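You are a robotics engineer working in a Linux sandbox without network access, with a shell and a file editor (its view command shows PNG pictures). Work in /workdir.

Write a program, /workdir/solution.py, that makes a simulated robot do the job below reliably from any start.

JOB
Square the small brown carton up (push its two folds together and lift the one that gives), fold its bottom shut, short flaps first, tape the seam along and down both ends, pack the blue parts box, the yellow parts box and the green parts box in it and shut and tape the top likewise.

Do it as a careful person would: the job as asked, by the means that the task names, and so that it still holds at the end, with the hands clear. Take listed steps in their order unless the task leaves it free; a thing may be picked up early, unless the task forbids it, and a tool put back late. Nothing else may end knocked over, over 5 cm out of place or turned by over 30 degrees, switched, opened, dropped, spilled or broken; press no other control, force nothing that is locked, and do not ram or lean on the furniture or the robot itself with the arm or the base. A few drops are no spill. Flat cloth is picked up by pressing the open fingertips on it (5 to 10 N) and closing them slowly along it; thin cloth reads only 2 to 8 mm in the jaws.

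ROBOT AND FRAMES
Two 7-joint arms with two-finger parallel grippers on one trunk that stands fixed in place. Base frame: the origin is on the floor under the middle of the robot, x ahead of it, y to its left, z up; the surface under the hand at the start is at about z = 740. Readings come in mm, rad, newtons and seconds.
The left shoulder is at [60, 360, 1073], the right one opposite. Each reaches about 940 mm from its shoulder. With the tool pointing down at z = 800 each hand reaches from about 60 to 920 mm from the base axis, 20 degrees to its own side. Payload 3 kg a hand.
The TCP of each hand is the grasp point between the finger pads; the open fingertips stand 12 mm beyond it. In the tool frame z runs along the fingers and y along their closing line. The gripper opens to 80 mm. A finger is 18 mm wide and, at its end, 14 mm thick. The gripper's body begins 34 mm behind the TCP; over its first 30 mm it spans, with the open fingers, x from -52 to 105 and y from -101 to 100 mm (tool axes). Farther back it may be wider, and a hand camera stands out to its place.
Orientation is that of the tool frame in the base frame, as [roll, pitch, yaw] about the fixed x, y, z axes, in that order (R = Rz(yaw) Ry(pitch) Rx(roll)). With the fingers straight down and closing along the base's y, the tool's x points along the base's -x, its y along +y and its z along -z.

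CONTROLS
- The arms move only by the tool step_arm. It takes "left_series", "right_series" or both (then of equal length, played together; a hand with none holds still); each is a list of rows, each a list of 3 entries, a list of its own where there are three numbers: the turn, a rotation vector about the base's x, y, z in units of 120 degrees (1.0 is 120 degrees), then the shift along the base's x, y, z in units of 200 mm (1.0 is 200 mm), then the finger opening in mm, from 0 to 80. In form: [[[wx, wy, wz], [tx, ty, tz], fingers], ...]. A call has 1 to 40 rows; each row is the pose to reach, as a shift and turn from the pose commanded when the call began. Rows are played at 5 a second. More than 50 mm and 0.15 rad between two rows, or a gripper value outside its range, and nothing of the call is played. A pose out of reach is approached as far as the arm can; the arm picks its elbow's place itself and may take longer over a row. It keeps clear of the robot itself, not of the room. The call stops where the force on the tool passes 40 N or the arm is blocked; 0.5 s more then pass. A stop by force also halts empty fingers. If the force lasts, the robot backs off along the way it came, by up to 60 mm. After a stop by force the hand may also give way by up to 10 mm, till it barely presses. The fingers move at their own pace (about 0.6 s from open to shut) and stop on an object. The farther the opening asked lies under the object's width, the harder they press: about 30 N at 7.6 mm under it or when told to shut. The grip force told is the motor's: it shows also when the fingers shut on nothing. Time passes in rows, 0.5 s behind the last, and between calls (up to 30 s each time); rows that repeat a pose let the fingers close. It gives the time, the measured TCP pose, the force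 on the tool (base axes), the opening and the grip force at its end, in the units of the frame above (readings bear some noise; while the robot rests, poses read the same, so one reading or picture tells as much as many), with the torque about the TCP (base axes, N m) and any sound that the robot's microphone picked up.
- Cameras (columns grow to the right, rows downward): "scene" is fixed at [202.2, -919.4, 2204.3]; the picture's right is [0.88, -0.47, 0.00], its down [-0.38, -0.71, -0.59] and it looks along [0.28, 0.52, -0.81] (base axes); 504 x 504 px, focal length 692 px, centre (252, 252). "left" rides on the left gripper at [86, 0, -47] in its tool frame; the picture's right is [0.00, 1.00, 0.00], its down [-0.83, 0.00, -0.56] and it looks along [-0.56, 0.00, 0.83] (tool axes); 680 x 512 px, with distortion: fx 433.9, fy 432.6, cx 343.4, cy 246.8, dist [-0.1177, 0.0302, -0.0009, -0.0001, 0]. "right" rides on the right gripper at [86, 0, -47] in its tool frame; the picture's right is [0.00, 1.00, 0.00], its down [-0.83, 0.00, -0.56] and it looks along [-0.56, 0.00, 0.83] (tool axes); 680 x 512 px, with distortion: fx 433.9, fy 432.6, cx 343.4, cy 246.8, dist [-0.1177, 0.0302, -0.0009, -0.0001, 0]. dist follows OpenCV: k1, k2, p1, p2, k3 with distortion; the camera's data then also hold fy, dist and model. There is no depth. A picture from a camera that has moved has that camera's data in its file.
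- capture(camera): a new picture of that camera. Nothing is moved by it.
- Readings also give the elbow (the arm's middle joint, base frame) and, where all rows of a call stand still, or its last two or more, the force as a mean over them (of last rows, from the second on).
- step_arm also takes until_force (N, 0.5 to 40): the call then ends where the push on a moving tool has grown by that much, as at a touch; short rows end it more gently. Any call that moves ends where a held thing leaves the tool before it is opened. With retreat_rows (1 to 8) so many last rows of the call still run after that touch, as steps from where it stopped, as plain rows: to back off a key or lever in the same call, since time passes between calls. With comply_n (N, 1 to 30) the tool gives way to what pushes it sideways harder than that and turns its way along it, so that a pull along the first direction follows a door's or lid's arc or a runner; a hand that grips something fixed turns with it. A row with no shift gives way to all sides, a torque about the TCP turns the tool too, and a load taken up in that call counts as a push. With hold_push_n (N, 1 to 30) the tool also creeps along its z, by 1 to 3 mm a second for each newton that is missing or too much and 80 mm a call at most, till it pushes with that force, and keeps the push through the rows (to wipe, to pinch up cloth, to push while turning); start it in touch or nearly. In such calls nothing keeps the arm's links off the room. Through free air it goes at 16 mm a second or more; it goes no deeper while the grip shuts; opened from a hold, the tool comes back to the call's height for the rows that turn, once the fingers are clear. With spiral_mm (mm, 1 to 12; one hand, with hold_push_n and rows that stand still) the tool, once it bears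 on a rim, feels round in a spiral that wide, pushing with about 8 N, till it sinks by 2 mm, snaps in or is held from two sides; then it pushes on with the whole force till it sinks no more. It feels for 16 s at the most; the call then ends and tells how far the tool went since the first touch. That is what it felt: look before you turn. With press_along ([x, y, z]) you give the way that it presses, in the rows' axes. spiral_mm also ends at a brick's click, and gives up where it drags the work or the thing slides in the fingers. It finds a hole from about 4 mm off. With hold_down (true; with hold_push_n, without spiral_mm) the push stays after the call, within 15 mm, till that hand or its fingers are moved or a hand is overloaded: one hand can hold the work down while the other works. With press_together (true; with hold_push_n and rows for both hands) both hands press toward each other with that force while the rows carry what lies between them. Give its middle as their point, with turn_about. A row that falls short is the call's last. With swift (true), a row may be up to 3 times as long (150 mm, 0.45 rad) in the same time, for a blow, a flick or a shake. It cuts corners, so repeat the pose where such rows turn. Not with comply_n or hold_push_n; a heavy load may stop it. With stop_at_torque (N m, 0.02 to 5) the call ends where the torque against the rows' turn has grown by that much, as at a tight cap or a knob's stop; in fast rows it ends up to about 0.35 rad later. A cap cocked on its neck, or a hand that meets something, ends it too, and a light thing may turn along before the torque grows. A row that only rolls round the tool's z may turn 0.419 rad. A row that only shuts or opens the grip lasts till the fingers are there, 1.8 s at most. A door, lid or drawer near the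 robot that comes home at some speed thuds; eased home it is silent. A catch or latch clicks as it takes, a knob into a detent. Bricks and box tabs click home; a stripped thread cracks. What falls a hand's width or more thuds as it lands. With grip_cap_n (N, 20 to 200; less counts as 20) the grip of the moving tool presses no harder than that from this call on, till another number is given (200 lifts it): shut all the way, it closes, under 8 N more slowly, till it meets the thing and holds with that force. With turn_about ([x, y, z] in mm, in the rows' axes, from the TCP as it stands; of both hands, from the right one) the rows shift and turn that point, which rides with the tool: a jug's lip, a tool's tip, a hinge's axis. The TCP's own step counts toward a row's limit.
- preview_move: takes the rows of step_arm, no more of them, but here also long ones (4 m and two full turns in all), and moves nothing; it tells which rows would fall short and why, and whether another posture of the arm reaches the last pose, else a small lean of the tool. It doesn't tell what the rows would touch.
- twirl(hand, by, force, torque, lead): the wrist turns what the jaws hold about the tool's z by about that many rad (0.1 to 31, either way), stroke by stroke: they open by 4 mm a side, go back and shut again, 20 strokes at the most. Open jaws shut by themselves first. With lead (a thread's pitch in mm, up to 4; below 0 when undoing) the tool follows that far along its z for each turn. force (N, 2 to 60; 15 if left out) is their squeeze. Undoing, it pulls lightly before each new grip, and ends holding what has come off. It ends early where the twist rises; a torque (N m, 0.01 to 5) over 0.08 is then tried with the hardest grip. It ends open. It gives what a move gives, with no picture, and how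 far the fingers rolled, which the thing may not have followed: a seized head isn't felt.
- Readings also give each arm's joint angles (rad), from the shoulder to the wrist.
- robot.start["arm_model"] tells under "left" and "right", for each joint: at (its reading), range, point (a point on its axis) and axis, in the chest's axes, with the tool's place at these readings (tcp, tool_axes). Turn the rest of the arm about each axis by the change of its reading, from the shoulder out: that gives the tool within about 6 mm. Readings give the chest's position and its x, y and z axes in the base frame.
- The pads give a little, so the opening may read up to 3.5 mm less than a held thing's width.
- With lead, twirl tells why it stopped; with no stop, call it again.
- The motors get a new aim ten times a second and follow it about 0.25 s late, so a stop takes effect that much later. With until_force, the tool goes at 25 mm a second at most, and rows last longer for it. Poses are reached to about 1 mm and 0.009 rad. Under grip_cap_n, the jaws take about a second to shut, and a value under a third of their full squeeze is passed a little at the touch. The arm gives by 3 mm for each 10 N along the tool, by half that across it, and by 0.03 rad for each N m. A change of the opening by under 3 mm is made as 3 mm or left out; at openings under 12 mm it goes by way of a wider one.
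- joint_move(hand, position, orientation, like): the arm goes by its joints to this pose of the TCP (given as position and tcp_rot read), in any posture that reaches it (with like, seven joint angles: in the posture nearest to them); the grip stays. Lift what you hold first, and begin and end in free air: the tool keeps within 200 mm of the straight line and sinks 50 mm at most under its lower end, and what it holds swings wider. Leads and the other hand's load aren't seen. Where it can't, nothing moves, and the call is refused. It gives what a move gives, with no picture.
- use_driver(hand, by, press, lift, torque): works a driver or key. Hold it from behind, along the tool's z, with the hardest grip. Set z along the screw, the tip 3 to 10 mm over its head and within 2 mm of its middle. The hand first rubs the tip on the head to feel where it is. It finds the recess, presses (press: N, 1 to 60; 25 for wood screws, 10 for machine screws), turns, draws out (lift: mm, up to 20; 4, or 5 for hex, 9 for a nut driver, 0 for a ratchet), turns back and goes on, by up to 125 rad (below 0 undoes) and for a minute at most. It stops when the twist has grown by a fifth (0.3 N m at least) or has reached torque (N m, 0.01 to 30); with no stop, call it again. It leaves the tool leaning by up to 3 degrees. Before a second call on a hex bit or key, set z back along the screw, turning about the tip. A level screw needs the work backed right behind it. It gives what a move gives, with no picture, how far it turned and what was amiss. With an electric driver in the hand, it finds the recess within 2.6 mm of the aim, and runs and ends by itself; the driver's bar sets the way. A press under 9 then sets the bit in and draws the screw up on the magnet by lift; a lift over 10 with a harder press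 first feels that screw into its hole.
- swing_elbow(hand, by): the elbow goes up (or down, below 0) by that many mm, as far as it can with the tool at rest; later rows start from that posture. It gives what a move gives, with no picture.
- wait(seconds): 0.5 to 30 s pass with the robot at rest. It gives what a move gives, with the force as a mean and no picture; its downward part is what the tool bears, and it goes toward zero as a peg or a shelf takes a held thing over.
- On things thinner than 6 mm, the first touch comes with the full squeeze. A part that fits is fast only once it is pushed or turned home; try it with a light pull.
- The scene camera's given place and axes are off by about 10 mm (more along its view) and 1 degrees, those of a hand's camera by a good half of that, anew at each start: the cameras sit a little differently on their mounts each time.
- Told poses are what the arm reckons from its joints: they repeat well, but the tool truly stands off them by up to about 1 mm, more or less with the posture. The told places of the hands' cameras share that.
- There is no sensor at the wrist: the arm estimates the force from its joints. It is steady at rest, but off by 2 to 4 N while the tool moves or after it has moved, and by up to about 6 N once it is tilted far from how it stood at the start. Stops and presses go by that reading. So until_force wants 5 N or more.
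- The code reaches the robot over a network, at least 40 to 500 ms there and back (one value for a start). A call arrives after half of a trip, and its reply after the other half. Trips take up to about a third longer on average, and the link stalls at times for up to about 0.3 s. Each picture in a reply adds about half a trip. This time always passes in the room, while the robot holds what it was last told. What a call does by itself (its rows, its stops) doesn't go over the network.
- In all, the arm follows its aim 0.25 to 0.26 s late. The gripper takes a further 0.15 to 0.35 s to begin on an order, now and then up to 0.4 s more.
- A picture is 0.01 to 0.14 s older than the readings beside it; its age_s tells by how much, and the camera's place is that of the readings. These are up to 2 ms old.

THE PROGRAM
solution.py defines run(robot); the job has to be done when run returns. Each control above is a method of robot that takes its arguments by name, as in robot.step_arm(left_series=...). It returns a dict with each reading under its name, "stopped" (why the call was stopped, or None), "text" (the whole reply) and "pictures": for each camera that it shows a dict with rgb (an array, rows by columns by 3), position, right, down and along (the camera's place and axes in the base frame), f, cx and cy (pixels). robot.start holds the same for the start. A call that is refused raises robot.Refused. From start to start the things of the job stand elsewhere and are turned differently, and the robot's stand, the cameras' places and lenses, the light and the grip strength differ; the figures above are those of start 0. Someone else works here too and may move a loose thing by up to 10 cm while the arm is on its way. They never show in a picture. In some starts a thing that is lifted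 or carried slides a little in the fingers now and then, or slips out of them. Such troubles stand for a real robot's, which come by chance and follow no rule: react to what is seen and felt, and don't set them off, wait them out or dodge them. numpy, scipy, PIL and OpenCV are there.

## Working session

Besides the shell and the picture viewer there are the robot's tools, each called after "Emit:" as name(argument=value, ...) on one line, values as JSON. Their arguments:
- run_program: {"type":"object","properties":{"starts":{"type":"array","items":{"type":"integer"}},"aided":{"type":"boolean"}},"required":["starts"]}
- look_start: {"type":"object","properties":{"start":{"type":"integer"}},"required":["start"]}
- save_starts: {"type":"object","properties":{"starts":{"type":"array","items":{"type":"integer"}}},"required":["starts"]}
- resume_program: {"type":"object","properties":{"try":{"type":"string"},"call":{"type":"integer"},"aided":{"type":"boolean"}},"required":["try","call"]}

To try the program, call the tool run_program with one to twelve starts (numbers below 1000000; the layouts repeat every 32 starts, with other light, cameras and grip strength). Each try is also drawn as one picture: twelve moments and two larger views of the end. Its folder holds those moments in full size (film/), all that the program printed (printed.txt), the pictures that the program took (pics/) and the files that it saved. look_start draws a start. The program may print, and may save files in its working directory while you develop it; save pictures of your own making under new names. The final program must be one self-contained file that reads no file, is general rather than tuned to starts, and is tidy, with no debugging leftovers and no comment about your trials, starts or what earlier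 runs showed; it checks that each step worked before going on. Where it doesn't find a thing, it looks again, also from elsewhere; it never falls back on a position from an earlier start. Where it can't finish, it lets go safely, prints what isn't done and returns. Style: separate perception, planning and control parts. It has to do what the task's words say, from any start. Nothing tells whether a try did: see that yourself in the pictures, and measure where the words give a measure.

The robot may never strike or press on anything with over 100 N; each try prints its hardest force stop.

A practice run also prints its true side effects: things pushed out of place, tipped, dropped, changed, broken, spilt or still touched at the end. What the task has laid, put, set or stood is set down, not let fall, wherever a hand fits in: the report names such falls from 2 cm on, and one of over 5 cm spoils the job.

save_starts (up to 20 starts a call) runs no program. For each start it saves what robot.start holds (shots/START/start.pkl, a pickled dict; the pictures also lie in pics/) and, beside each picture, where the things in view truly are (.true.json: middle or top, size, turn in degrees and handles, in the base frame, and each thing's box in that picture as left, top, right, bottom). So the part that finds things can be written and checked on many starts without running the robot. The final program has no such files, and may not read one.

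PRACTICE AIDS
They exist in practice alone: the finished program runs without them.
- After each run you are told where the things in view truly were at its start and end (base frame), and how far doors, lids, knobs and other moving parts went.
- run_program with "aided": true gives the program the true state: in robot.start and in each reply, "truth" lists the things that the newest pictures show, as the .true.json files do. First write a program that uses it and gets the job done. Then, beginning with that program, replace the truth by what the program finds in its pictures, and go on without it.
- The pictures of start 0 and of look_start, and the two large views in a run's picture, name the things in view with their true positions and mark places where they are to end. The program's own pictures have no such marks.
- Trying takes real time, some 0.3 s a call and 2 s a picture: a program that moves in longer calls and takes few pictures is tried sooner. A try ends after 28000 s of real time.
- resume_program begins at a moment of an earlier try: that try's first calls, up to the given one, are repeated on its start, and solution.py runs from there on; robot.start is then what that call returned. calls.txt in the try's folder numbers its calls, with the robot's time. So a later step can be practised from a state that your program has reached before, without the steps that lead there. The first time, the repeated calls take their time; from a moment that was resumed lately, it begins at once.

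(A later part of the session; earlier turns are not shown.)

```bash
cd /workdir && wc -l src/* && cat src/4_plan.py
```

```text
   208 src/1_base.py
   122 src/2_ctrl.py
   624 src/3_see.py
   500 src/4_plan.py
   686 src/5_job.py
  2140 total


# ======================================================================================
# Planning
# ======================================================================================

SHOULDERS = {'left': vec(60, 360, 0), 'right': vec(60, -360, 0)}
SHOULDER_HEIGHT, ARM_LENGTH, WRIST_BEHIND, WRIST_BESIDE = 1073.0, 716.0, 207.0, 88.0
# How far from its shoulder a hand works with ease on the table.
UPRIGHT_REACH, LEANING_REACH = 778.0, 850.0
STATION_XY, STATION_YAW = (670.0, -210.0), 80.0
PARKED = {'left': Pose((480, 380, 1080), spin=-20), 'right': Pose((450, -560, 1080))}
PARKED_JOINTS = {'left': (0.0, -0.39, -0.04, 2.46, -0.02, 1.08, -0.38),
                 'right': (-0.47, -0.34, 0.0, 2.41, 0.0, 1.07, -0.47)}

# Poses of the left and the right hand from which the whole table is seen, and shifts of them for another look.
SURVEY = [(Pose((500, 110, 1080)), Pose((500, -260, 1080))),
          (Pose((560, 40, 1030), spin=25), Pose((520, -520, 1080), spin=10)),
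          (Pose((520, 280, 1070), spin=-30), Pose((600, -340, 1040), spin=-50)),
          (Pose((640, 240, 1060), spin=-85), Pose((650, -520, 1060), spin=75)),
          (Pose.leaning((690, 170, 1040), -30, 15, -140), Pose.leaning((720, -420, 1040), 20, 15, 135)),
          (Pose.leaning((690, 90, 1050), 0, 34, -180), Pose.leaning((690, -300, 1050), 0, 34, 180))]
SURVEY_SHIFTS = (vec(0, 0, 0), vec(-30, -90, 30), vec(-10, 90, 10))


def within_reach(hand, pose, shifts):
    """Whether the arm gets to a pose that is moved by each of these shifts."""
    axis = pose.R[:, 2]
    back = SHOULDERS[hand] + SHOULDER_HEIGHT * Z - (pose.p + shifts - WRIST_BEHIND * axis)
    return np.hypot(back @ axis, np.linalg.norm(np.cross(back, axis), axis=-1) - WRIST_BESIDE) < ARM_LENGTH


def station(rim, opening=88, flaps=(0, 0, 0, 0)):
    return Carton((*STATION_XY, rim), STATION_YAW, opening, flaps)


def headroom(carton):
    """The height from which on a hand, and a parts box in it, pass over the carton."""
    if carton.p[2] == TABLE:
        return TABLE + 160 + 90 * sin(carton.opening)
    return carton.p[2] + 155


# The gun as discs (middle, radius, height), and where the right hand comes near it (x, y, height of its underside).
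GUN_DISCS = [(GUN_HUB, 58, 54), (vec(178, -33, 0), 16, 54)] + [(x * X, 10, 43) for x in range(-114, 14, 12)]
SQUARING_ZONES = [((-95, 115), (-345, -280), 50), ((-20, 40), (-422, -345), 45), ((-30, 50), (-335, -290), 0)]
CLAMP_ZONES = [((-200, -80), (-35, 35), 20)]


def gun_room(gun, frame, zones):
    """How much room the lying gun leaves to some zones of a frame."""
    gaps = []
    for (middle, radius, height), (x, y, underside) in itertools.product(GUN_DISCS, zones):
        if height > underside:
            spot, (low, high) = frame.local(gun.points(middle))[:2], np.transpose([x, y])
            gaps.append(np.linalg.norm(spot - np.clip(spot, low, high)) - radius)
    return min(gaps)


def gun_in_reach(gun):
    """The place nearest to the gun's at which the right hand can take it from straight above."""
    out = (gun.p - SHOULDERS['right']) * (1, 1, 0)
    excess = np.linalg.norm(out) - UPRIGHT_REACH
    return gun if excess < 0 else Gun(gun.p - (excess + 14) * unit(out), gun.yaw, gun.edge)


def gun_rest(home):
    """Where to keep the gun while it is needed: near its home, in reach, and clear of turning the carton over."""
    places = [gun_in_reach(Gun(home.p - aside * Y, home.yaw)) for aside in range(0, 121, 15)]
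    return next((place for place in places if gun_room(place, station(RIM_UPRIGHT), CLAMP_ZONES) > 15), places[-1])


def handle_pose(gun, back, above=0.0):
    """The right hand's pose on the gun's handle, `back` from the usual place."""
    return gun.pose(gun.tilt @ (-back * X) + above * Z)


def tipping_way(gun, back):
    """The right hand's poses that roll a gun from its edge toward its plate, till it would go on by itself."""
    pivot = vec(0, 29 * gun.edge, TABLE - gun.p[2])
    arm = gun.local(handle_pose(gun, back).p) - pivot
    return [gun.pose(pivot + turn(-angle * gun.edge * X) @ arm + angle / 5 * Z, -90 * gun.edge, angle)
            for angle in range(6, 37, 6)]


def squaring_place(flat, gun):
    """Where the flat carton has to lie: its bottom flaps out over the table's edge, its right fold clear of the gun."""
    hinge = flat.points((-WALL_HEIGHT / 2, LEFT_FOLD, 0))[0]
    if 570 < hinge < 600 and abs(flat.yaw) < 7 and -310 < flat.p[1] < 20 and gun_room(gun, flat, SQUARING_ZONES) > 7:
        return flat
    places = [Frame((588 + WALL_HEIGHT / 2, y, TABLE), 0) for y in range(-300, 11, 10)]
    crowding = lambda place: max(16 - gun_room(gun, place, SQUARING_ZONES), 0)
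    return min(places, key=lambda place: abs(place.p[1] - flat.p[1]) + 20 * crowding(place))


def beyond(start, goal, extra):
    """A frame a little past the goal, to make up for what the arm and the fingertips give."""
    turning = np.clip(goal.yaw - start.yaw, -1, 1)
    return Frame(goal.p + extra * unit(goal.p - start.p), goal.yaw + 0.4 * extra * turning)


def slide_pose(flat, above):
    """The right hand's pose with its open fingers on the middle of the flat carton."""
    return flat.pose((0, -85, 13.3 + above), by=TIP)


# The tube is opened slowly at first, and a little past square, since it springs back.
SQUARING_ANGLES = (3, 4, 5, 6.5, 8, 10, 12, *range(15, 94, 3), 95, 92, 89.5)


def squaring_pose(flat, angle):
    """The right hand's pose that keeps the right fold pressed in while the tube is open by `angle`."""
    inward = np.interp(angle, [2, 8, 12, 30, 41, 60, 90], [15, 15, 11, 11, 6, 5, 5])
    down = np.interp(angle, [2, 41, 90], [3.3, 4, 7])
    return flat.pose((10, -131 - SHORT_WALL * cos(angle) + inward, 18.9 + SHORT_WALL * sin(angle) - down), spin=90)


def stop_pose(flat, angle):
    """The left hand's pose that backs the left fold, giving room to the rising wall."""
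    room = max(0, np.interp(angle, [60, 90], [43, 48]) - 49 / np.tan(np.radians(angle)))
    return flat.pose((-10, LEFT_FOLD + 6 + room, np.interp(angle, [50, 60], [13.4, 15])), -90, 1.5, -90)


def prop_pose(lying, angle, clear=0.0):
    """The left hand's pose that folds the lying tube's left bottom flap in by `angle`."""
    hinge = vec(-WALL_HEIGHT / 2, HALF_LENGTH, 61)
    face = hinge + 60 * vec(-cos(angle), -sin(angle), 0) + clear * vec(-sin(angle), cos(angle), 0)
    return lying.pose(face + 14 * Y, 0, 86, -180, by=TIP)


def pinch_pose(centre, pitch, yaw, back=0.0):
    """The left hand's pose on the back bottom flap of a tube that is pitched from standing to lying."""
    grasp = vec(HALF_WIDTH, 50, WALL_HEIGHT / 2 + LONG_HINGE + FLAP - 23 + back)
    return Pose.leaning(centre + turn(yaw * Z) @ turn(-pitch * Y) @ grasp, yaw, pitch, yaw - 90)


def watch_pose(carton, hand):
    """A pose from which the hand's camera sees the standing carton's flaps and one of its long walls."""
    return carton.pose((280, 20, 210), -180, 70, 0) if hand == 'left' else carton.pose((-135, 0, 265), 0, 55, -180)


def short_flap_pose(carton, end, angle, above=0.0):
    """The right hand's pose with its shut fingers on the edge of a short flap."""
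    if angle <= 90:
        reach = FLAP + above - np.interp(angle, [15, 40, 60], [4, 1, 0])
        along, up = reach * sin(angle), reach * cos(angle) + CARD / 2 * sin(angle)
    else:
        along, up = (FLAP - 14) * sin(angle) + 14, (FLAP - 14) * cos(angle) + CARD / 2
    return carton.pose((-25, end * (HALF_LENGTH - along), up), 0, 10, -180, by=TIP_FAR_SIDE)


def short_hold_pose(carton, up):
    """The right hand's pose with an open finger on each short flap, leaning clear of the left long flap."""
    return carton.pose((-11, 0, up + CARD / 2), 0, 28, -180, by=TIP_FAR_SIDE)


def long_flap_pose(carton, side, angle, above=0.0):
    """The left hand's pose with its shut fingers on the edge of a long flap, at the near end."""
    reach = FLAP + above - np.interp(angle, [15, 40, 60], [5, 2, 0])
    across = HALF_WIDTH - (reach - 4) * sin(angle)
    up = LONG_HINGE + reach * cos(angle) + CARD / 2 * sin(angle)
    return carton.pose((side * across, 95, up), -90, 70, -270, by=TIP_FAR_SIDE)


def long_hold_pose(carton, up):
    """The left hand's pose with an open finger on each long flap, at the near end."""
    return carton.pose((0, 88, up + LONG_HINGE + CARD / 2), -90, 70, -270, by=TIP_FAR_SIDE)


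def side_hold_pose(carton, up):
    """The left hand's pose on the shut left flap, beside the way of the gun."""
    return carton.pose((62, 30, up + LONG_HINGE + CARD / 2), -180, 55, -180, by=TIP_CAMERA_SIDE)


# The right hand's poses with the gun: where it waits, and its ways to the carton and from it.
GUN_WAITS = Pose((580, -500, 1000))
GUN_COMES, GUN_LEAVES = Pose.leaning((680, -420, 1120), 80, 60, -55), Pose.leaning((520, -440, 1130), 80, 50, -70)
# The roller's way: its middle along the seam and up, and the slope of the gun's handle. It leads
# up the far wall, along the seam and down the near wall, and swings wide of the two corners.
# On the walls it goes ever deeper, which keeps the push up as the handle turns in the jaws.
TAPE_START = (-158, -62, 86)
UP_FAR_WALL = [(-128, -62, 86), (-121, -34, 86), (-116, -6, 86)]
OVER_FAR_CORNER = [(-134, -1, 87), (-134, 14, 89), (-126, 22, 90), (-114, 22, 90), (-114, 15, 90)]
SEAM_MIDDLE, SEAM_END = (0, 15, 90), (121, 15, 90)
OVER_NEAR_CORNER = [(131, 21, 88), (144, 19, 80), (146, 10, 45), (144, -2, 30)]
DOWN_NEAR_WALL = [(130, -4, 22), (127, -30, 22), (124, -54, 22)]
TEAR_OFF = [(160, -56, 45), (215, -40, 72)]
# How far the arm gives when the roller bears on the seam as it should.
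SEAM_GIVE = 5.6
# The most that the hand leans to make up for a gun that has sagged in the fingers.
MOST_SAG = 15.0


class GunHold:
    """How the gun sits in the right hand: how wide its handle looked when it was taken, its sag and its shift."""

    def __init__(self, widths, along):
        self.widths, self.sag, self.shift = widths, 0.0, along * X

    def hand_poses(self, *poses):
        """The poses that bring the gun to where these would, if it sat just as it should."""
        axes = [pose.R @ turn(-self.sag * Y) for pose in poses]
        return [Pose.from_matrix(pose.p - R @ self.shift, R, pose.spin) for pose, R in zip(poses, axes)]


SEAM_SPOTS = np.array([(0, y, LONG_HINGE + CARD) for y in range(-110, 111, 10)], float)


def tail_spots(end):
    return np.array([(0, end * (HALF_LENGTH + CARD / 2), -down) for down in range(8, 45, 4)], float)


def tail_view_way(carton, end):
    """The right hand's way to where its camera sees the tape on an end wall."""
    if end > 0:
        return [Pose((600, -400, 1100), spin=20), Pose((470, -220, 1080)),
                carton.pose((0, HALF_LENGTH + 84, 50), -90, 25, -90)]
    return [Pose((640, -380, 1100), spin=40), carton.pose((0, -HALF_LENGTH, 140), spin=90),
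            carton.pose((0, -HALF_LENGTH, 36), spin=90)]


def gun_way(carton, marks):
    """The right hand's poses that take the gun's roller through these marks."""
    spots = [vec(*marks[0])]
    for a, b in zip(np.array(marks, float), np.array(marks[1:], float)):
        step = 4 if max(a[1], b[1]) < 10 else 7
        count = int(np.ceil(max(np.linalg.norm(b[:2] - a[:2]) / step, abs(b[2] - a[2]) / 4)))
        spots += list(np.linspace(a, b, count + 1)[1:])
    return [carton.pose((0, along, up), 0, 90, -90 - slope, by=ROLLER) for along, up, slope in spots]


CLAMP_DEPTH, CLAMP_LEAN, CLAMP_SQUEEZE = 75.0, 78.0, 9.0


def clamp_poses(centre, yaw, rolled, clear=-CLAMP_SQUEEZE, lean=CLAMP_LEAN):
    """Both hands' poses on the long walls of a carton that has been rolled over by `rolled`.

    Leaning hands bear on the upper edges of their fingertips.
    """
    frame, wall = Frame(centre, yaw), HALF_WIDTH + CARD / 2 + clear
    by, up = (TIP, 0) if lean == 90 else (TIP_CAMERA_SIDE if rolled > 90 else TIP_FAR_SIDE, 9)
    return {'left': frame.pose((wall, 0, up), -180, lean, -180 + rolled, by=by),
            'right': frame.pose((-wall, 0, up), 0, lean, -rolled, by=by)}


def together(steps):
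    return {hand: [step[hand] for step in steps] for hand in HANDS}


def raising_way(start, yaw, aloft, new_yaw):
    """The hands' ways that raise the clamped carton, coming level as they leave the table."""
    return together([clamp_poses(start + t * (aloft - start), yaw + t * (new_yaw - yaw), 0,
                                 lean=np.interp(t, [0.2, 1], [CLAMP_LEAN, 90])) for t in np.linspace(0, 1, 11)[1:]])


def rolling_way(aloft, yaw):
    return together([clamp_poses(aloft, yaw, rolled, lean=90) for rolled in range(5, 181, 5)])


def lowering_way(aloft, end, yaw):
    """The hands' ways that lower the carton once it is rolled over, leaning again to keep clear of the table."""
    return together([clamp_poses(aloft + t * (end - aloft), yaw, 180, lean=np.interp(t, [0, 0.7], [90, CLAMP_LEAN]))
                     for t in np.linspace(0, 1, 13)[1:]])


GRASP_DEPTH, GRASP_OFFSET = 7.0, 7.0
HAND_MIDDLE = 26.5


def grasp_pose(box, spin, above=0.0):
    return Frame(box.p, spin).pose((GRASP_OFFSET, 0, box.size[2] - GRASP_DEPTH + above))


# How far along the seam, and with what roll, the hand gets to either end of the carton that it
# nearly fills. Rolled toward the far end, the forearm would soon meet the near flap.
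PACKING = {1: (26.0, 14.0), -1: (-18.0, -3.0), 0: (0.0, 2.0)}


def packing_pose(carton, height, along, roll):
    """The right hand's pose in the open carton; `height` is over the table."""
    return carton.pose((HAND_MIDDLE, along, TABLE + height - carton.p[2]), 90, roll, 0)


def inside_view_pose(carton):
    return carton.pose((50, 0, 215), 180, 18, 0)


MIDDLE_SPIN = {'left': -59.0, 'right': 59.0}


def leaning_poses(hand, box, margins):
    """Poses with the shut fingers on top of a box, each as near to the robot as a margin from its edges allows.

    The hand leans away from its shoulder, no more than its fingertips still grip at.
    """
    out = (box.p - SHOULDERS[hand]) * (1, 1, 0)
    lean, half_turn = np.interp(np.linalg.norm(out), [740, 880, 920], [8, 42, 44]), np.copysign(180, MIDDLE_SPIN[hand])
    for margin in margins:
        free = np.append(np.maximum(box.size[:2] / 2 - margin, 0), 0)
        spot = Frame(box.points(np.clip(-150 * unit(out) @ box.R, -free, free)), heading(out))
        yield spot.pose(box.size[2] * Z, 0, lean, half_turn, by=TIP_FAR_SIDE)


def upright_poses(hand, box, spots):
    """Poses with the shut fingers straight down on these spots of a box's top, with any spin."""
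    middle = heading(box.p - SHOULDERS[hand]) + MIDDLE_SPIN[hand]
    for spot, spin in itertools.product(spots, sorted(range(-140, 141, 10), key=abs)):
        yield Pose(box.points(spot) + box.size[2] * Z + TIP, spin=middle + spin)


def firm_drag_poses(hand, box):
    """The poses that drag a box surely, the handiest first."""
    yield from leaning_poses(hand, box, np.linspace(box.size[:2] / 2, (17, 22), 9))
    yield from upright_poses(hand, box, [(0, 0, 0)])


def edge_drag_poses(hand, box):
    """The poses for a box that is all but out of reach, or close by the carton. It may come only a little way."""
    yield from leaning_poses(hand, box, np.linspace((15, 19), (3, 3), 9))
    for share in np.linspace(0.2, 1, 5):
        yield from upright_poses(hand, box, share * rectangle(*box.size[:2] / 2 - 4))


STEP_COSTS = vec(0, 1, 2, 5, 6)
HAND_OUTLINE = np.array([(x, side * y, 0) for x, y in ((-105, 30), (-70, 30), (-29, 102), (29, 102), (52, 45), (0, 60))
                         for side in (1, -1)], float)
LEANING_OUTLINE = np.array([(x, y, 0) for x in (-20, 60, 140, 220) for y in (-102, 0, 102)], float)
FINGER_MARKS = np.array([(x, side * y, 0) for x in (-16, 0, 16) for y in (35, 46) for side in (1, -1)], float)


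class Room:
    """How far places on the table are from a set of outlines."""

    def __init__(self, outlines, taken=None):
        self.distance = map_distances(outlines, taken)

    def around(self, places, yaws, shape):
        """The room left round the points of a shape that is put at each place with each yaw."""
        c, s = cos(yaws)[..., None], sin(yaws)[..., None]
        turned = np.stack([c * shape[:, 0] - s * shape[:, 1], s * shape[:, 0] + c * shape[:, 1]], -1)
        cells = np.clip(map_cells(places[..., None, :2] + turned), 0, np.subtract(MAP_SHAPE, 1))
        return self.distance[cells[..., 0], cells[..., 1]].min(-1)


class BoxPlanner:
    """Finds the fewest drags and lifts that get the parts boxes to where the hands can take them.

    `lying` and `standing` are the outlines of what is low and what is tall on the table now,
    `needed` those of the room that later steps need, and `later` that of the carton to be packed.
    """

    def __init__(self, clutter, lying, standing, needed, later):
        behind = rectangle((905, 1200), 900)
        self.clutter, self.fixed, self.brink = clutter, [*lying, *standing], Room([rectangle((0, BRINK), 900)])
        self.tall, self.tall_later = Room([*standing, behind]), Room([later, behind])
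        self.upright, self.upright_later = Room(standing), Room([later])
        self.needed, self.known = Room(needed), {}
        self.places = np.array([(x, y, TABLE) for x in range(584, 880, 12) for y in range(-150, 340, 12)], float)

    def spins(self, hand, places, yaws, tall):
        """The spin with which the hand can take a box from above; not a number where it cannot."""
        out = places - SHOULDERS[hand]
        middle = heading(out) + MIDDLE_SPIN[hand]
        first = middle + wrap(yaws - middle, 180)
        spins = np.full(np.shape(first), np.nan)
        for spin in (first - np.copysign(180, first - middle), first):
            fits = (abs(spin - middle) < 148) & (tall.around(places, spin, HAND_OUTLINE + GRASP_OFFSET * X) > 10)
            spins = np.where(fits & (np.hypot(out[..., 0], out[..., 1]) < UPRIGHT_REACH), spin, spins)
        return spins

    def spin(self, hand, box):
        return float(self.spins(hand, box.p, np.array(box.yaw), self.tall))

    def drag_fits(self, hand, pose, shifts):
        """Whether the hand can have this pose on top of a box, moved by each of the shifts."""
        room, outline = (self.upright, LEANING_OUTLINE) if pose.swing.any() else (self.tall, HAND_OUTLINE)
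        return within_reach(hand, pose, shifts) & (room.around(pose.p + shifts, np.array(pose.spin), outline) > 7)

    def drag_poses(self, box):
        """The hands that can drag this box, each with its pose."""
        key = *box.p, box.yaw
            for poses in (firm_drag_poses, edge_drag_poses):
                first = {hand: next((pose for pose in poses(hand, box) if self.drag_fits(hand, pose, 0)), None)
                         for hand in HANDS}
                self.known[key] = {hand: pose for hand, pose in first.items() if pose}
                if self.known[key]:
                    break

    def steps_left(self, places, yaws, size):
        """How many moves a box at each place needs before the right hand can pack it; over 2 if it cannot stay."""
        can = lambda hand, tall: ~np.isnan(self.spins(hand, places, yaws, tall))
        aside = self.needed.around(places, yaws, over_rectangle(*size[:2] / 2)) > 4
        out = (places - SHOULDERS['left'])[..., :2]
        near = np.linalg.norm(out, axis=-1) < LEANING_REACH
        near &= self.upright_later.around(places, heading(-out), LEANING_OUTLINE) > 15
        return np.select([aside & can('right', self.tall_later), aside & can('left', self.tall_later), aside & near,
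                          can('left', self.tall) | can('right', self.tall)], [0, 1, 2, 3], 4)

    def room(self, boxes, colour):
        clutter = self.clutter & (Room([boxes[colour].outline()]).distance > 6)
        return Room(self.fixed + [box.outline() for other, box in boxes.items() if other != colour], clutter)

    def fingers_fit(self, boxes, colour):
        box = boxes[colour]
        others = Room([other.outline() for name, other in boxes.items() if name != colour], self.clutter)
        return others.around(box.p, np.array(box.yaw), FINGER_MARKS) > 4

    def need(self, boxes, colour):
        box = boxes[colour]
        steps = int(self.steps_left(box.p, np.array(box.yaw), box.size))
        return steps if self.fingers_fit(boxes, colour) else max(steps, 2)

    def prospects(self, yaw, size):
        """For a box with this yaw at each of the places: the steps left, and the hands that can put it there."""
        key = round(yaw), size[1]
            yaws = np.full(len(self.places), yaw)
            shifted = [self.places + 8 * way for way in (X, -X, Y, -Y)]
            self.known[key] = (np.max([self.steps_left(places, yaws, size) for places in shifted], 0),
                               {hand: ~np.isnan(self.spins(hand, self.places, yaws, self.tall)) for hand in HANDS})

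    def some_move(self, boxes, colour, liking):
        """The best move of one box, as (cost, kind, hand, the box afterwards), given a liking for one direction."""
        box, room, places = boxes[colour], self.room(boxes, colour), self.places
        outline = over_rectangle(*box.size[:2] / 2)
        takers = [hand for hand in HANDS if not np.isnan(self.spin(hand, box))]
        options = []
        if takers and self.fingers_fit(boxes, colour):
            options += [('lift', hand, yaw, self.prospects(yaw, box.size)[1][hand])
                       for hand in takers for yaw in np.arange(0.0, 180, 30)]
        else:
            shifts = np.linspace(0.1, 1, 8)[:, None, None] * (places - box.p)
            squeeze = min(9, room.around(box.p, np.array(box.yaw), outline) - 3)
            free = room.around(box.p + shifts, np.array(box.yaw), outline).min(0) > max(squeeze, 1)
            options += [('drag', hand, box.yaw, free & self.drag_fits(hand, pose, shifts).all(0))
                        for hand, pose in self.drag_poses(box).items()]
        found = []
        for kind, hand, yaw, fits in options:
            gaps = np.minimum(*(own.around(places, np.array(yaw), outline) for own in (room, self.brink)))
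            cost = np.where(fits & (gaps > 11), np.interp(gaps, [11, 25, 45], [1.9, 1.25, 1]), np.inf)
            cramped = room.around(places, np.array(yaw), FINGER_MARKS) < 8
            rank = cost + STEP_COSTS[self.prospects(yaw, box.size)[0]] + cramped + (places - box.p) @ liking
            best = rank.argmin()
            found.append((rank[best], (cost[best], kind, hand, Box(places[best], yaw, box.size))))
        rank, move = min(found, key=lambda entry: entry[0], default=(np.inf, None))
        return move if np.isfinite(rank) else None

    def plan(self, boxes, allowed):
        """Moves, as (colour, kind, hand, box), after which no box needs more steps than it is allowed."""
        dice, best, least = np.random.default_rng(0), None, 18.0
        for attempt in range(400):
            state, moves, spent = dict(boxes), [], 0.0
            for _ in range(12):
                needs = {colour: self.need(state, colour) for colour in state}
                over = [colour for colour, most in allowed.items() if needs[colour] > most]
                if not over and spent + 0.9 * sum(needs.values()) < least:
                    best, least = moves, spent + 0.9 * sum(needs.values())
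                if not over or spent + len(over) > least:
                    break
                colour = dice.choice(over if dice.random() < 0.65 else list(state))
                move = self.some_move(state, colour, np.append(dice.normal(0, dice.choice([1 / 300, 1 / 60]), 2), 0))
                if move:
                    state[colour], spent = move[3], spent + move[0]
                    moves.append((colour, *move[1:]))
            if best is not None and attempt >= 20 * len(best):
                break
        if best is None:
            raise Trouble('there is no way to get the parts boxes within reach')
        return best


def footprint(carton, margin):
    return carton.points(rectangle(HALF_WIDTH + margin, HALF_LENGTH + margin))


def clamp_room(carton):
    """The room beside the carton that the left hand needs to turn it over."""
    return carton.points(rectangle((HALF_WIDTH + 35, HALF_WIDTH + 112), 36))


def clearing_planner(clutter, flat, place):
    """The planner for the time when the carton still lies flat, and is to be squared up at `place`."""
    outline, carton = rectangle(138, (RIGHT_FOLD, LEFT_FOLD)), station(RIM_BOTTOM_UP)
    needed = [hull(flat.points(outline), place.points(outline)), place.points(rectangle((-250, 25), (0, 190))),
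              place.points(rectangle((0, 150), (0, 150))), footprint(carton, 30),
              clamp_room(carton.moved((-5, -14, 0)))]
    return BoxPlanner(clutter, [flat.points(outline)], [], needed, footprint(carton, 8))


def turning_planner(clutter, carton):
    goal = station(RIM_UPRIGHT)
    needed = [clamp_room(carton), hull(footprint(carton, 15), footprint(goal, 15))]
    return BoxPlanner(clutter, [], [footprint(carton, 4)], needed, footprint(goal, 8))


def packing_planner(clutter, carton):
    return BoxPlanner(clutter, [], [footprint(carton, 4)], [], footprint(carton, 4))
```

```bash
cd /workdir && cat dev/plantest2.py && cat dev/final.py && cat dev/mk.sh
```

```text
import sys,time,pickle; sys.path.insert(0,'/workdir/dev')
for f in ('1_base','2_ctrl','4_plan'): exec(compile(open(f'/workdir/src/{f}.py').read(),f,'exec'))
from lay import things
G=pickle.load(open('/workdir/dev/guns.pkl','rb'))
def trial(seed,s,verbose=False):
    rng=np.random.default_rng(seed*100+s); T=things(s)
    c=T['small brown carton']; flat=Carton((*c['centre'][:2],740),c['yaw']+90,2); gun=Frame((G[s][0]-10,G[s][1],769),G[s][2] if abs(G[s][2])<40 else 5)
    boxes={k:Box((*T[k+' parts box']['centre'][:2],740),T[k+' parts box']['yaw'],BOX) for k in COLOURS}
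    sh=380-T.get('red button',{'centre':[0,380]})['centre'][1]
    outl=[Frame((x,y-sh,0),a).points(rectangle(u,v)) for x,y,a,u,v in ((640,380,0,14,14),(765,360,5,56,25),(633,459,0,14,20),(699,465,0,11,15),(695,545,0,7,9),(620,555,0,14,14),(791,517,0,40,88))]+[rectangle((925,1100),(300-sh,900)),rectangle((920,1100),(-700,36-sh))]
    clutter=Room(outl).distance==0
    S=dict(victim=rng.choice(COLOURS),skip=int(rng.choice([0,0,1])),line='')
    def disturb(k,planner):
        if k!=S['victim']: return False
        if S['skip']: S['skip']-=1; return False
        S['victim']=None; free=planner.room(boxes,k)
        for _ in range(50):
            a=rng.uniform(0,360); b=Box(boxes[k].p+rng.uniform(50,100)*vec(cos(a),sin(a),0),boxes[k].yaw,BOX)
            if free.around(b.p,np.array(b.yaw),over_rectangle(55,26))>6:
                boxes[k]=b; S['line']+=f'!{k[0]} '; return True
    place=squaring_place(flat,gun)
    def do(planner,allowed):
        S['planner']=planner; S['allowed']=allowed
        for n in range(8):
            plan=planner.plan(boxes,allowed)
            if not plan: return
            for k,kind,hand,b in plan:
                if disturb(k,planner): break
                S['line']+=f'{k[0]}:{kind[0]}{hand[0]} '
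                boxes[k]=Box(b.p+np.r_[rng.normal(0,1.5,2),0],b.yaw+rng.normal(0,2 if kind=='drag' else 1),b.size)
        S['line']+='LOOP '
    try:
        do(clearing_planner(clutter,flat,place),dict.fromkeys(COLOURS,2)); S['line']+='| '
        do(turning_planner(clutter,Frame((680,-220,923),76)),dict.fromkeys(COLOURS,2)); S['line']+='| '
        for k in COLOURS:
            P=packing_planner(clutter,station(0)); do(P,{k:0})
            if disturb(k,P): do(P,{k:0})
            del boxes[k]; S['line']+='/ '
    except Trouble as e:
        def near(b,h): l=b.local(SHOULDERS[h])[:2]; return round(np.linalg.norm(l-np.clip(l,-BOX[:2]/2,BOX[:2]/2)))
        S['line']+='FAIL '+str({k[0]:(b.p[:2].round().astype(int).tolist(),round(wrap(b.yaw,180)),[near(b,h) for h in HANDS]) for k,b in boxes.items()})
    S['boxes']=boxes; S['clutter']=clutter
    return S
if __name__=='__main__':
    for seed in map(int,sys.argv[1:]):
        for s in range(32):
            t=time.time(); print(seed,s,trial(seed,s)['line'],f'{time.time()-t:.0f}s',flush=True)
# builds the final solution.py from src and reports untidy things
import re, ast, collections, sys
s = ''.join(open(f'/workdir/src/{n}.py').read() for n in ('1_base', '2_ctrl', '3_see', '4_plan', '5_job'))
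s = ''.join(l for l in s.splitlines(True) if 'INFO' not in l)
open('/workdir/' + (sys.argv[1] if len(sys.argv) > 1 else 'solution.py'), 'w').write(s)
t = ast.parse(s); used = collections.Counter(); defined = set()
for n in ast.walk(t):
    if isinstance(n, ast.Name): (used.update([n.id]) if isinstance(n.ctx, ast.Load) else defined.add(n.id))
    elif isinstance(n, ast.Attribute): (used.update([n.attr]) if isinstance(n.ctx, ast.Load) else defined.add(n.attr))
    elif isinstance(n, (ast.FunctionDef, ast.ClassDef)): defined.add(n.name)
    elif isinstance(n, ast.arg): defined.add(n.arg)
print('unused', sorted(d for d in defined if not used[d] and d not in ('_', 'run') and not d.startswith('__')))
for f in ast.walk(t):
    if isinstance(f, ast.FunctionDef):
        st = {n.id for n in ast.walk(f) if isinstance(n, ast.Name) and isinstance(n.ctx, ast.Store)} | {a.arg for a in f.args.args}
        ld = {n.id for n in ast.walk(f) if isinstance(n, ast.Name) and isinstance(n.ctx, ast.Load)}
        if st - ld - {'_', 'self'}: print('unused in', f.name, st - ld - {'_'})
L = s.splitlines(); print(len(L), 'lines;', {k: sum(len(l) > k for l in L) for k in (120, 130, 140)})
#!/bin/bash
# usage: [STOP="a b" STOPN=1 PAT=3 EXTRA=file] mk.sh [run call]
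cd /workdir
{ cat src/1_base.py src/2_ctrl.py src/3_see.py src/4_plan.py src/5_job.py dev/truth.py; echo "STOP, STOPN, PATIENCE = '$STOP'.split(), ${STOPN:-1}, ${PAT:-4}"; if [ -n "$1" ]; then echo "RESUME = ('$1', $2)"; else echo "RESUME = None"; fi; cat dev/harness2.py $EXTRA; } > solution.py
python3 -m py_compile solution.py
```

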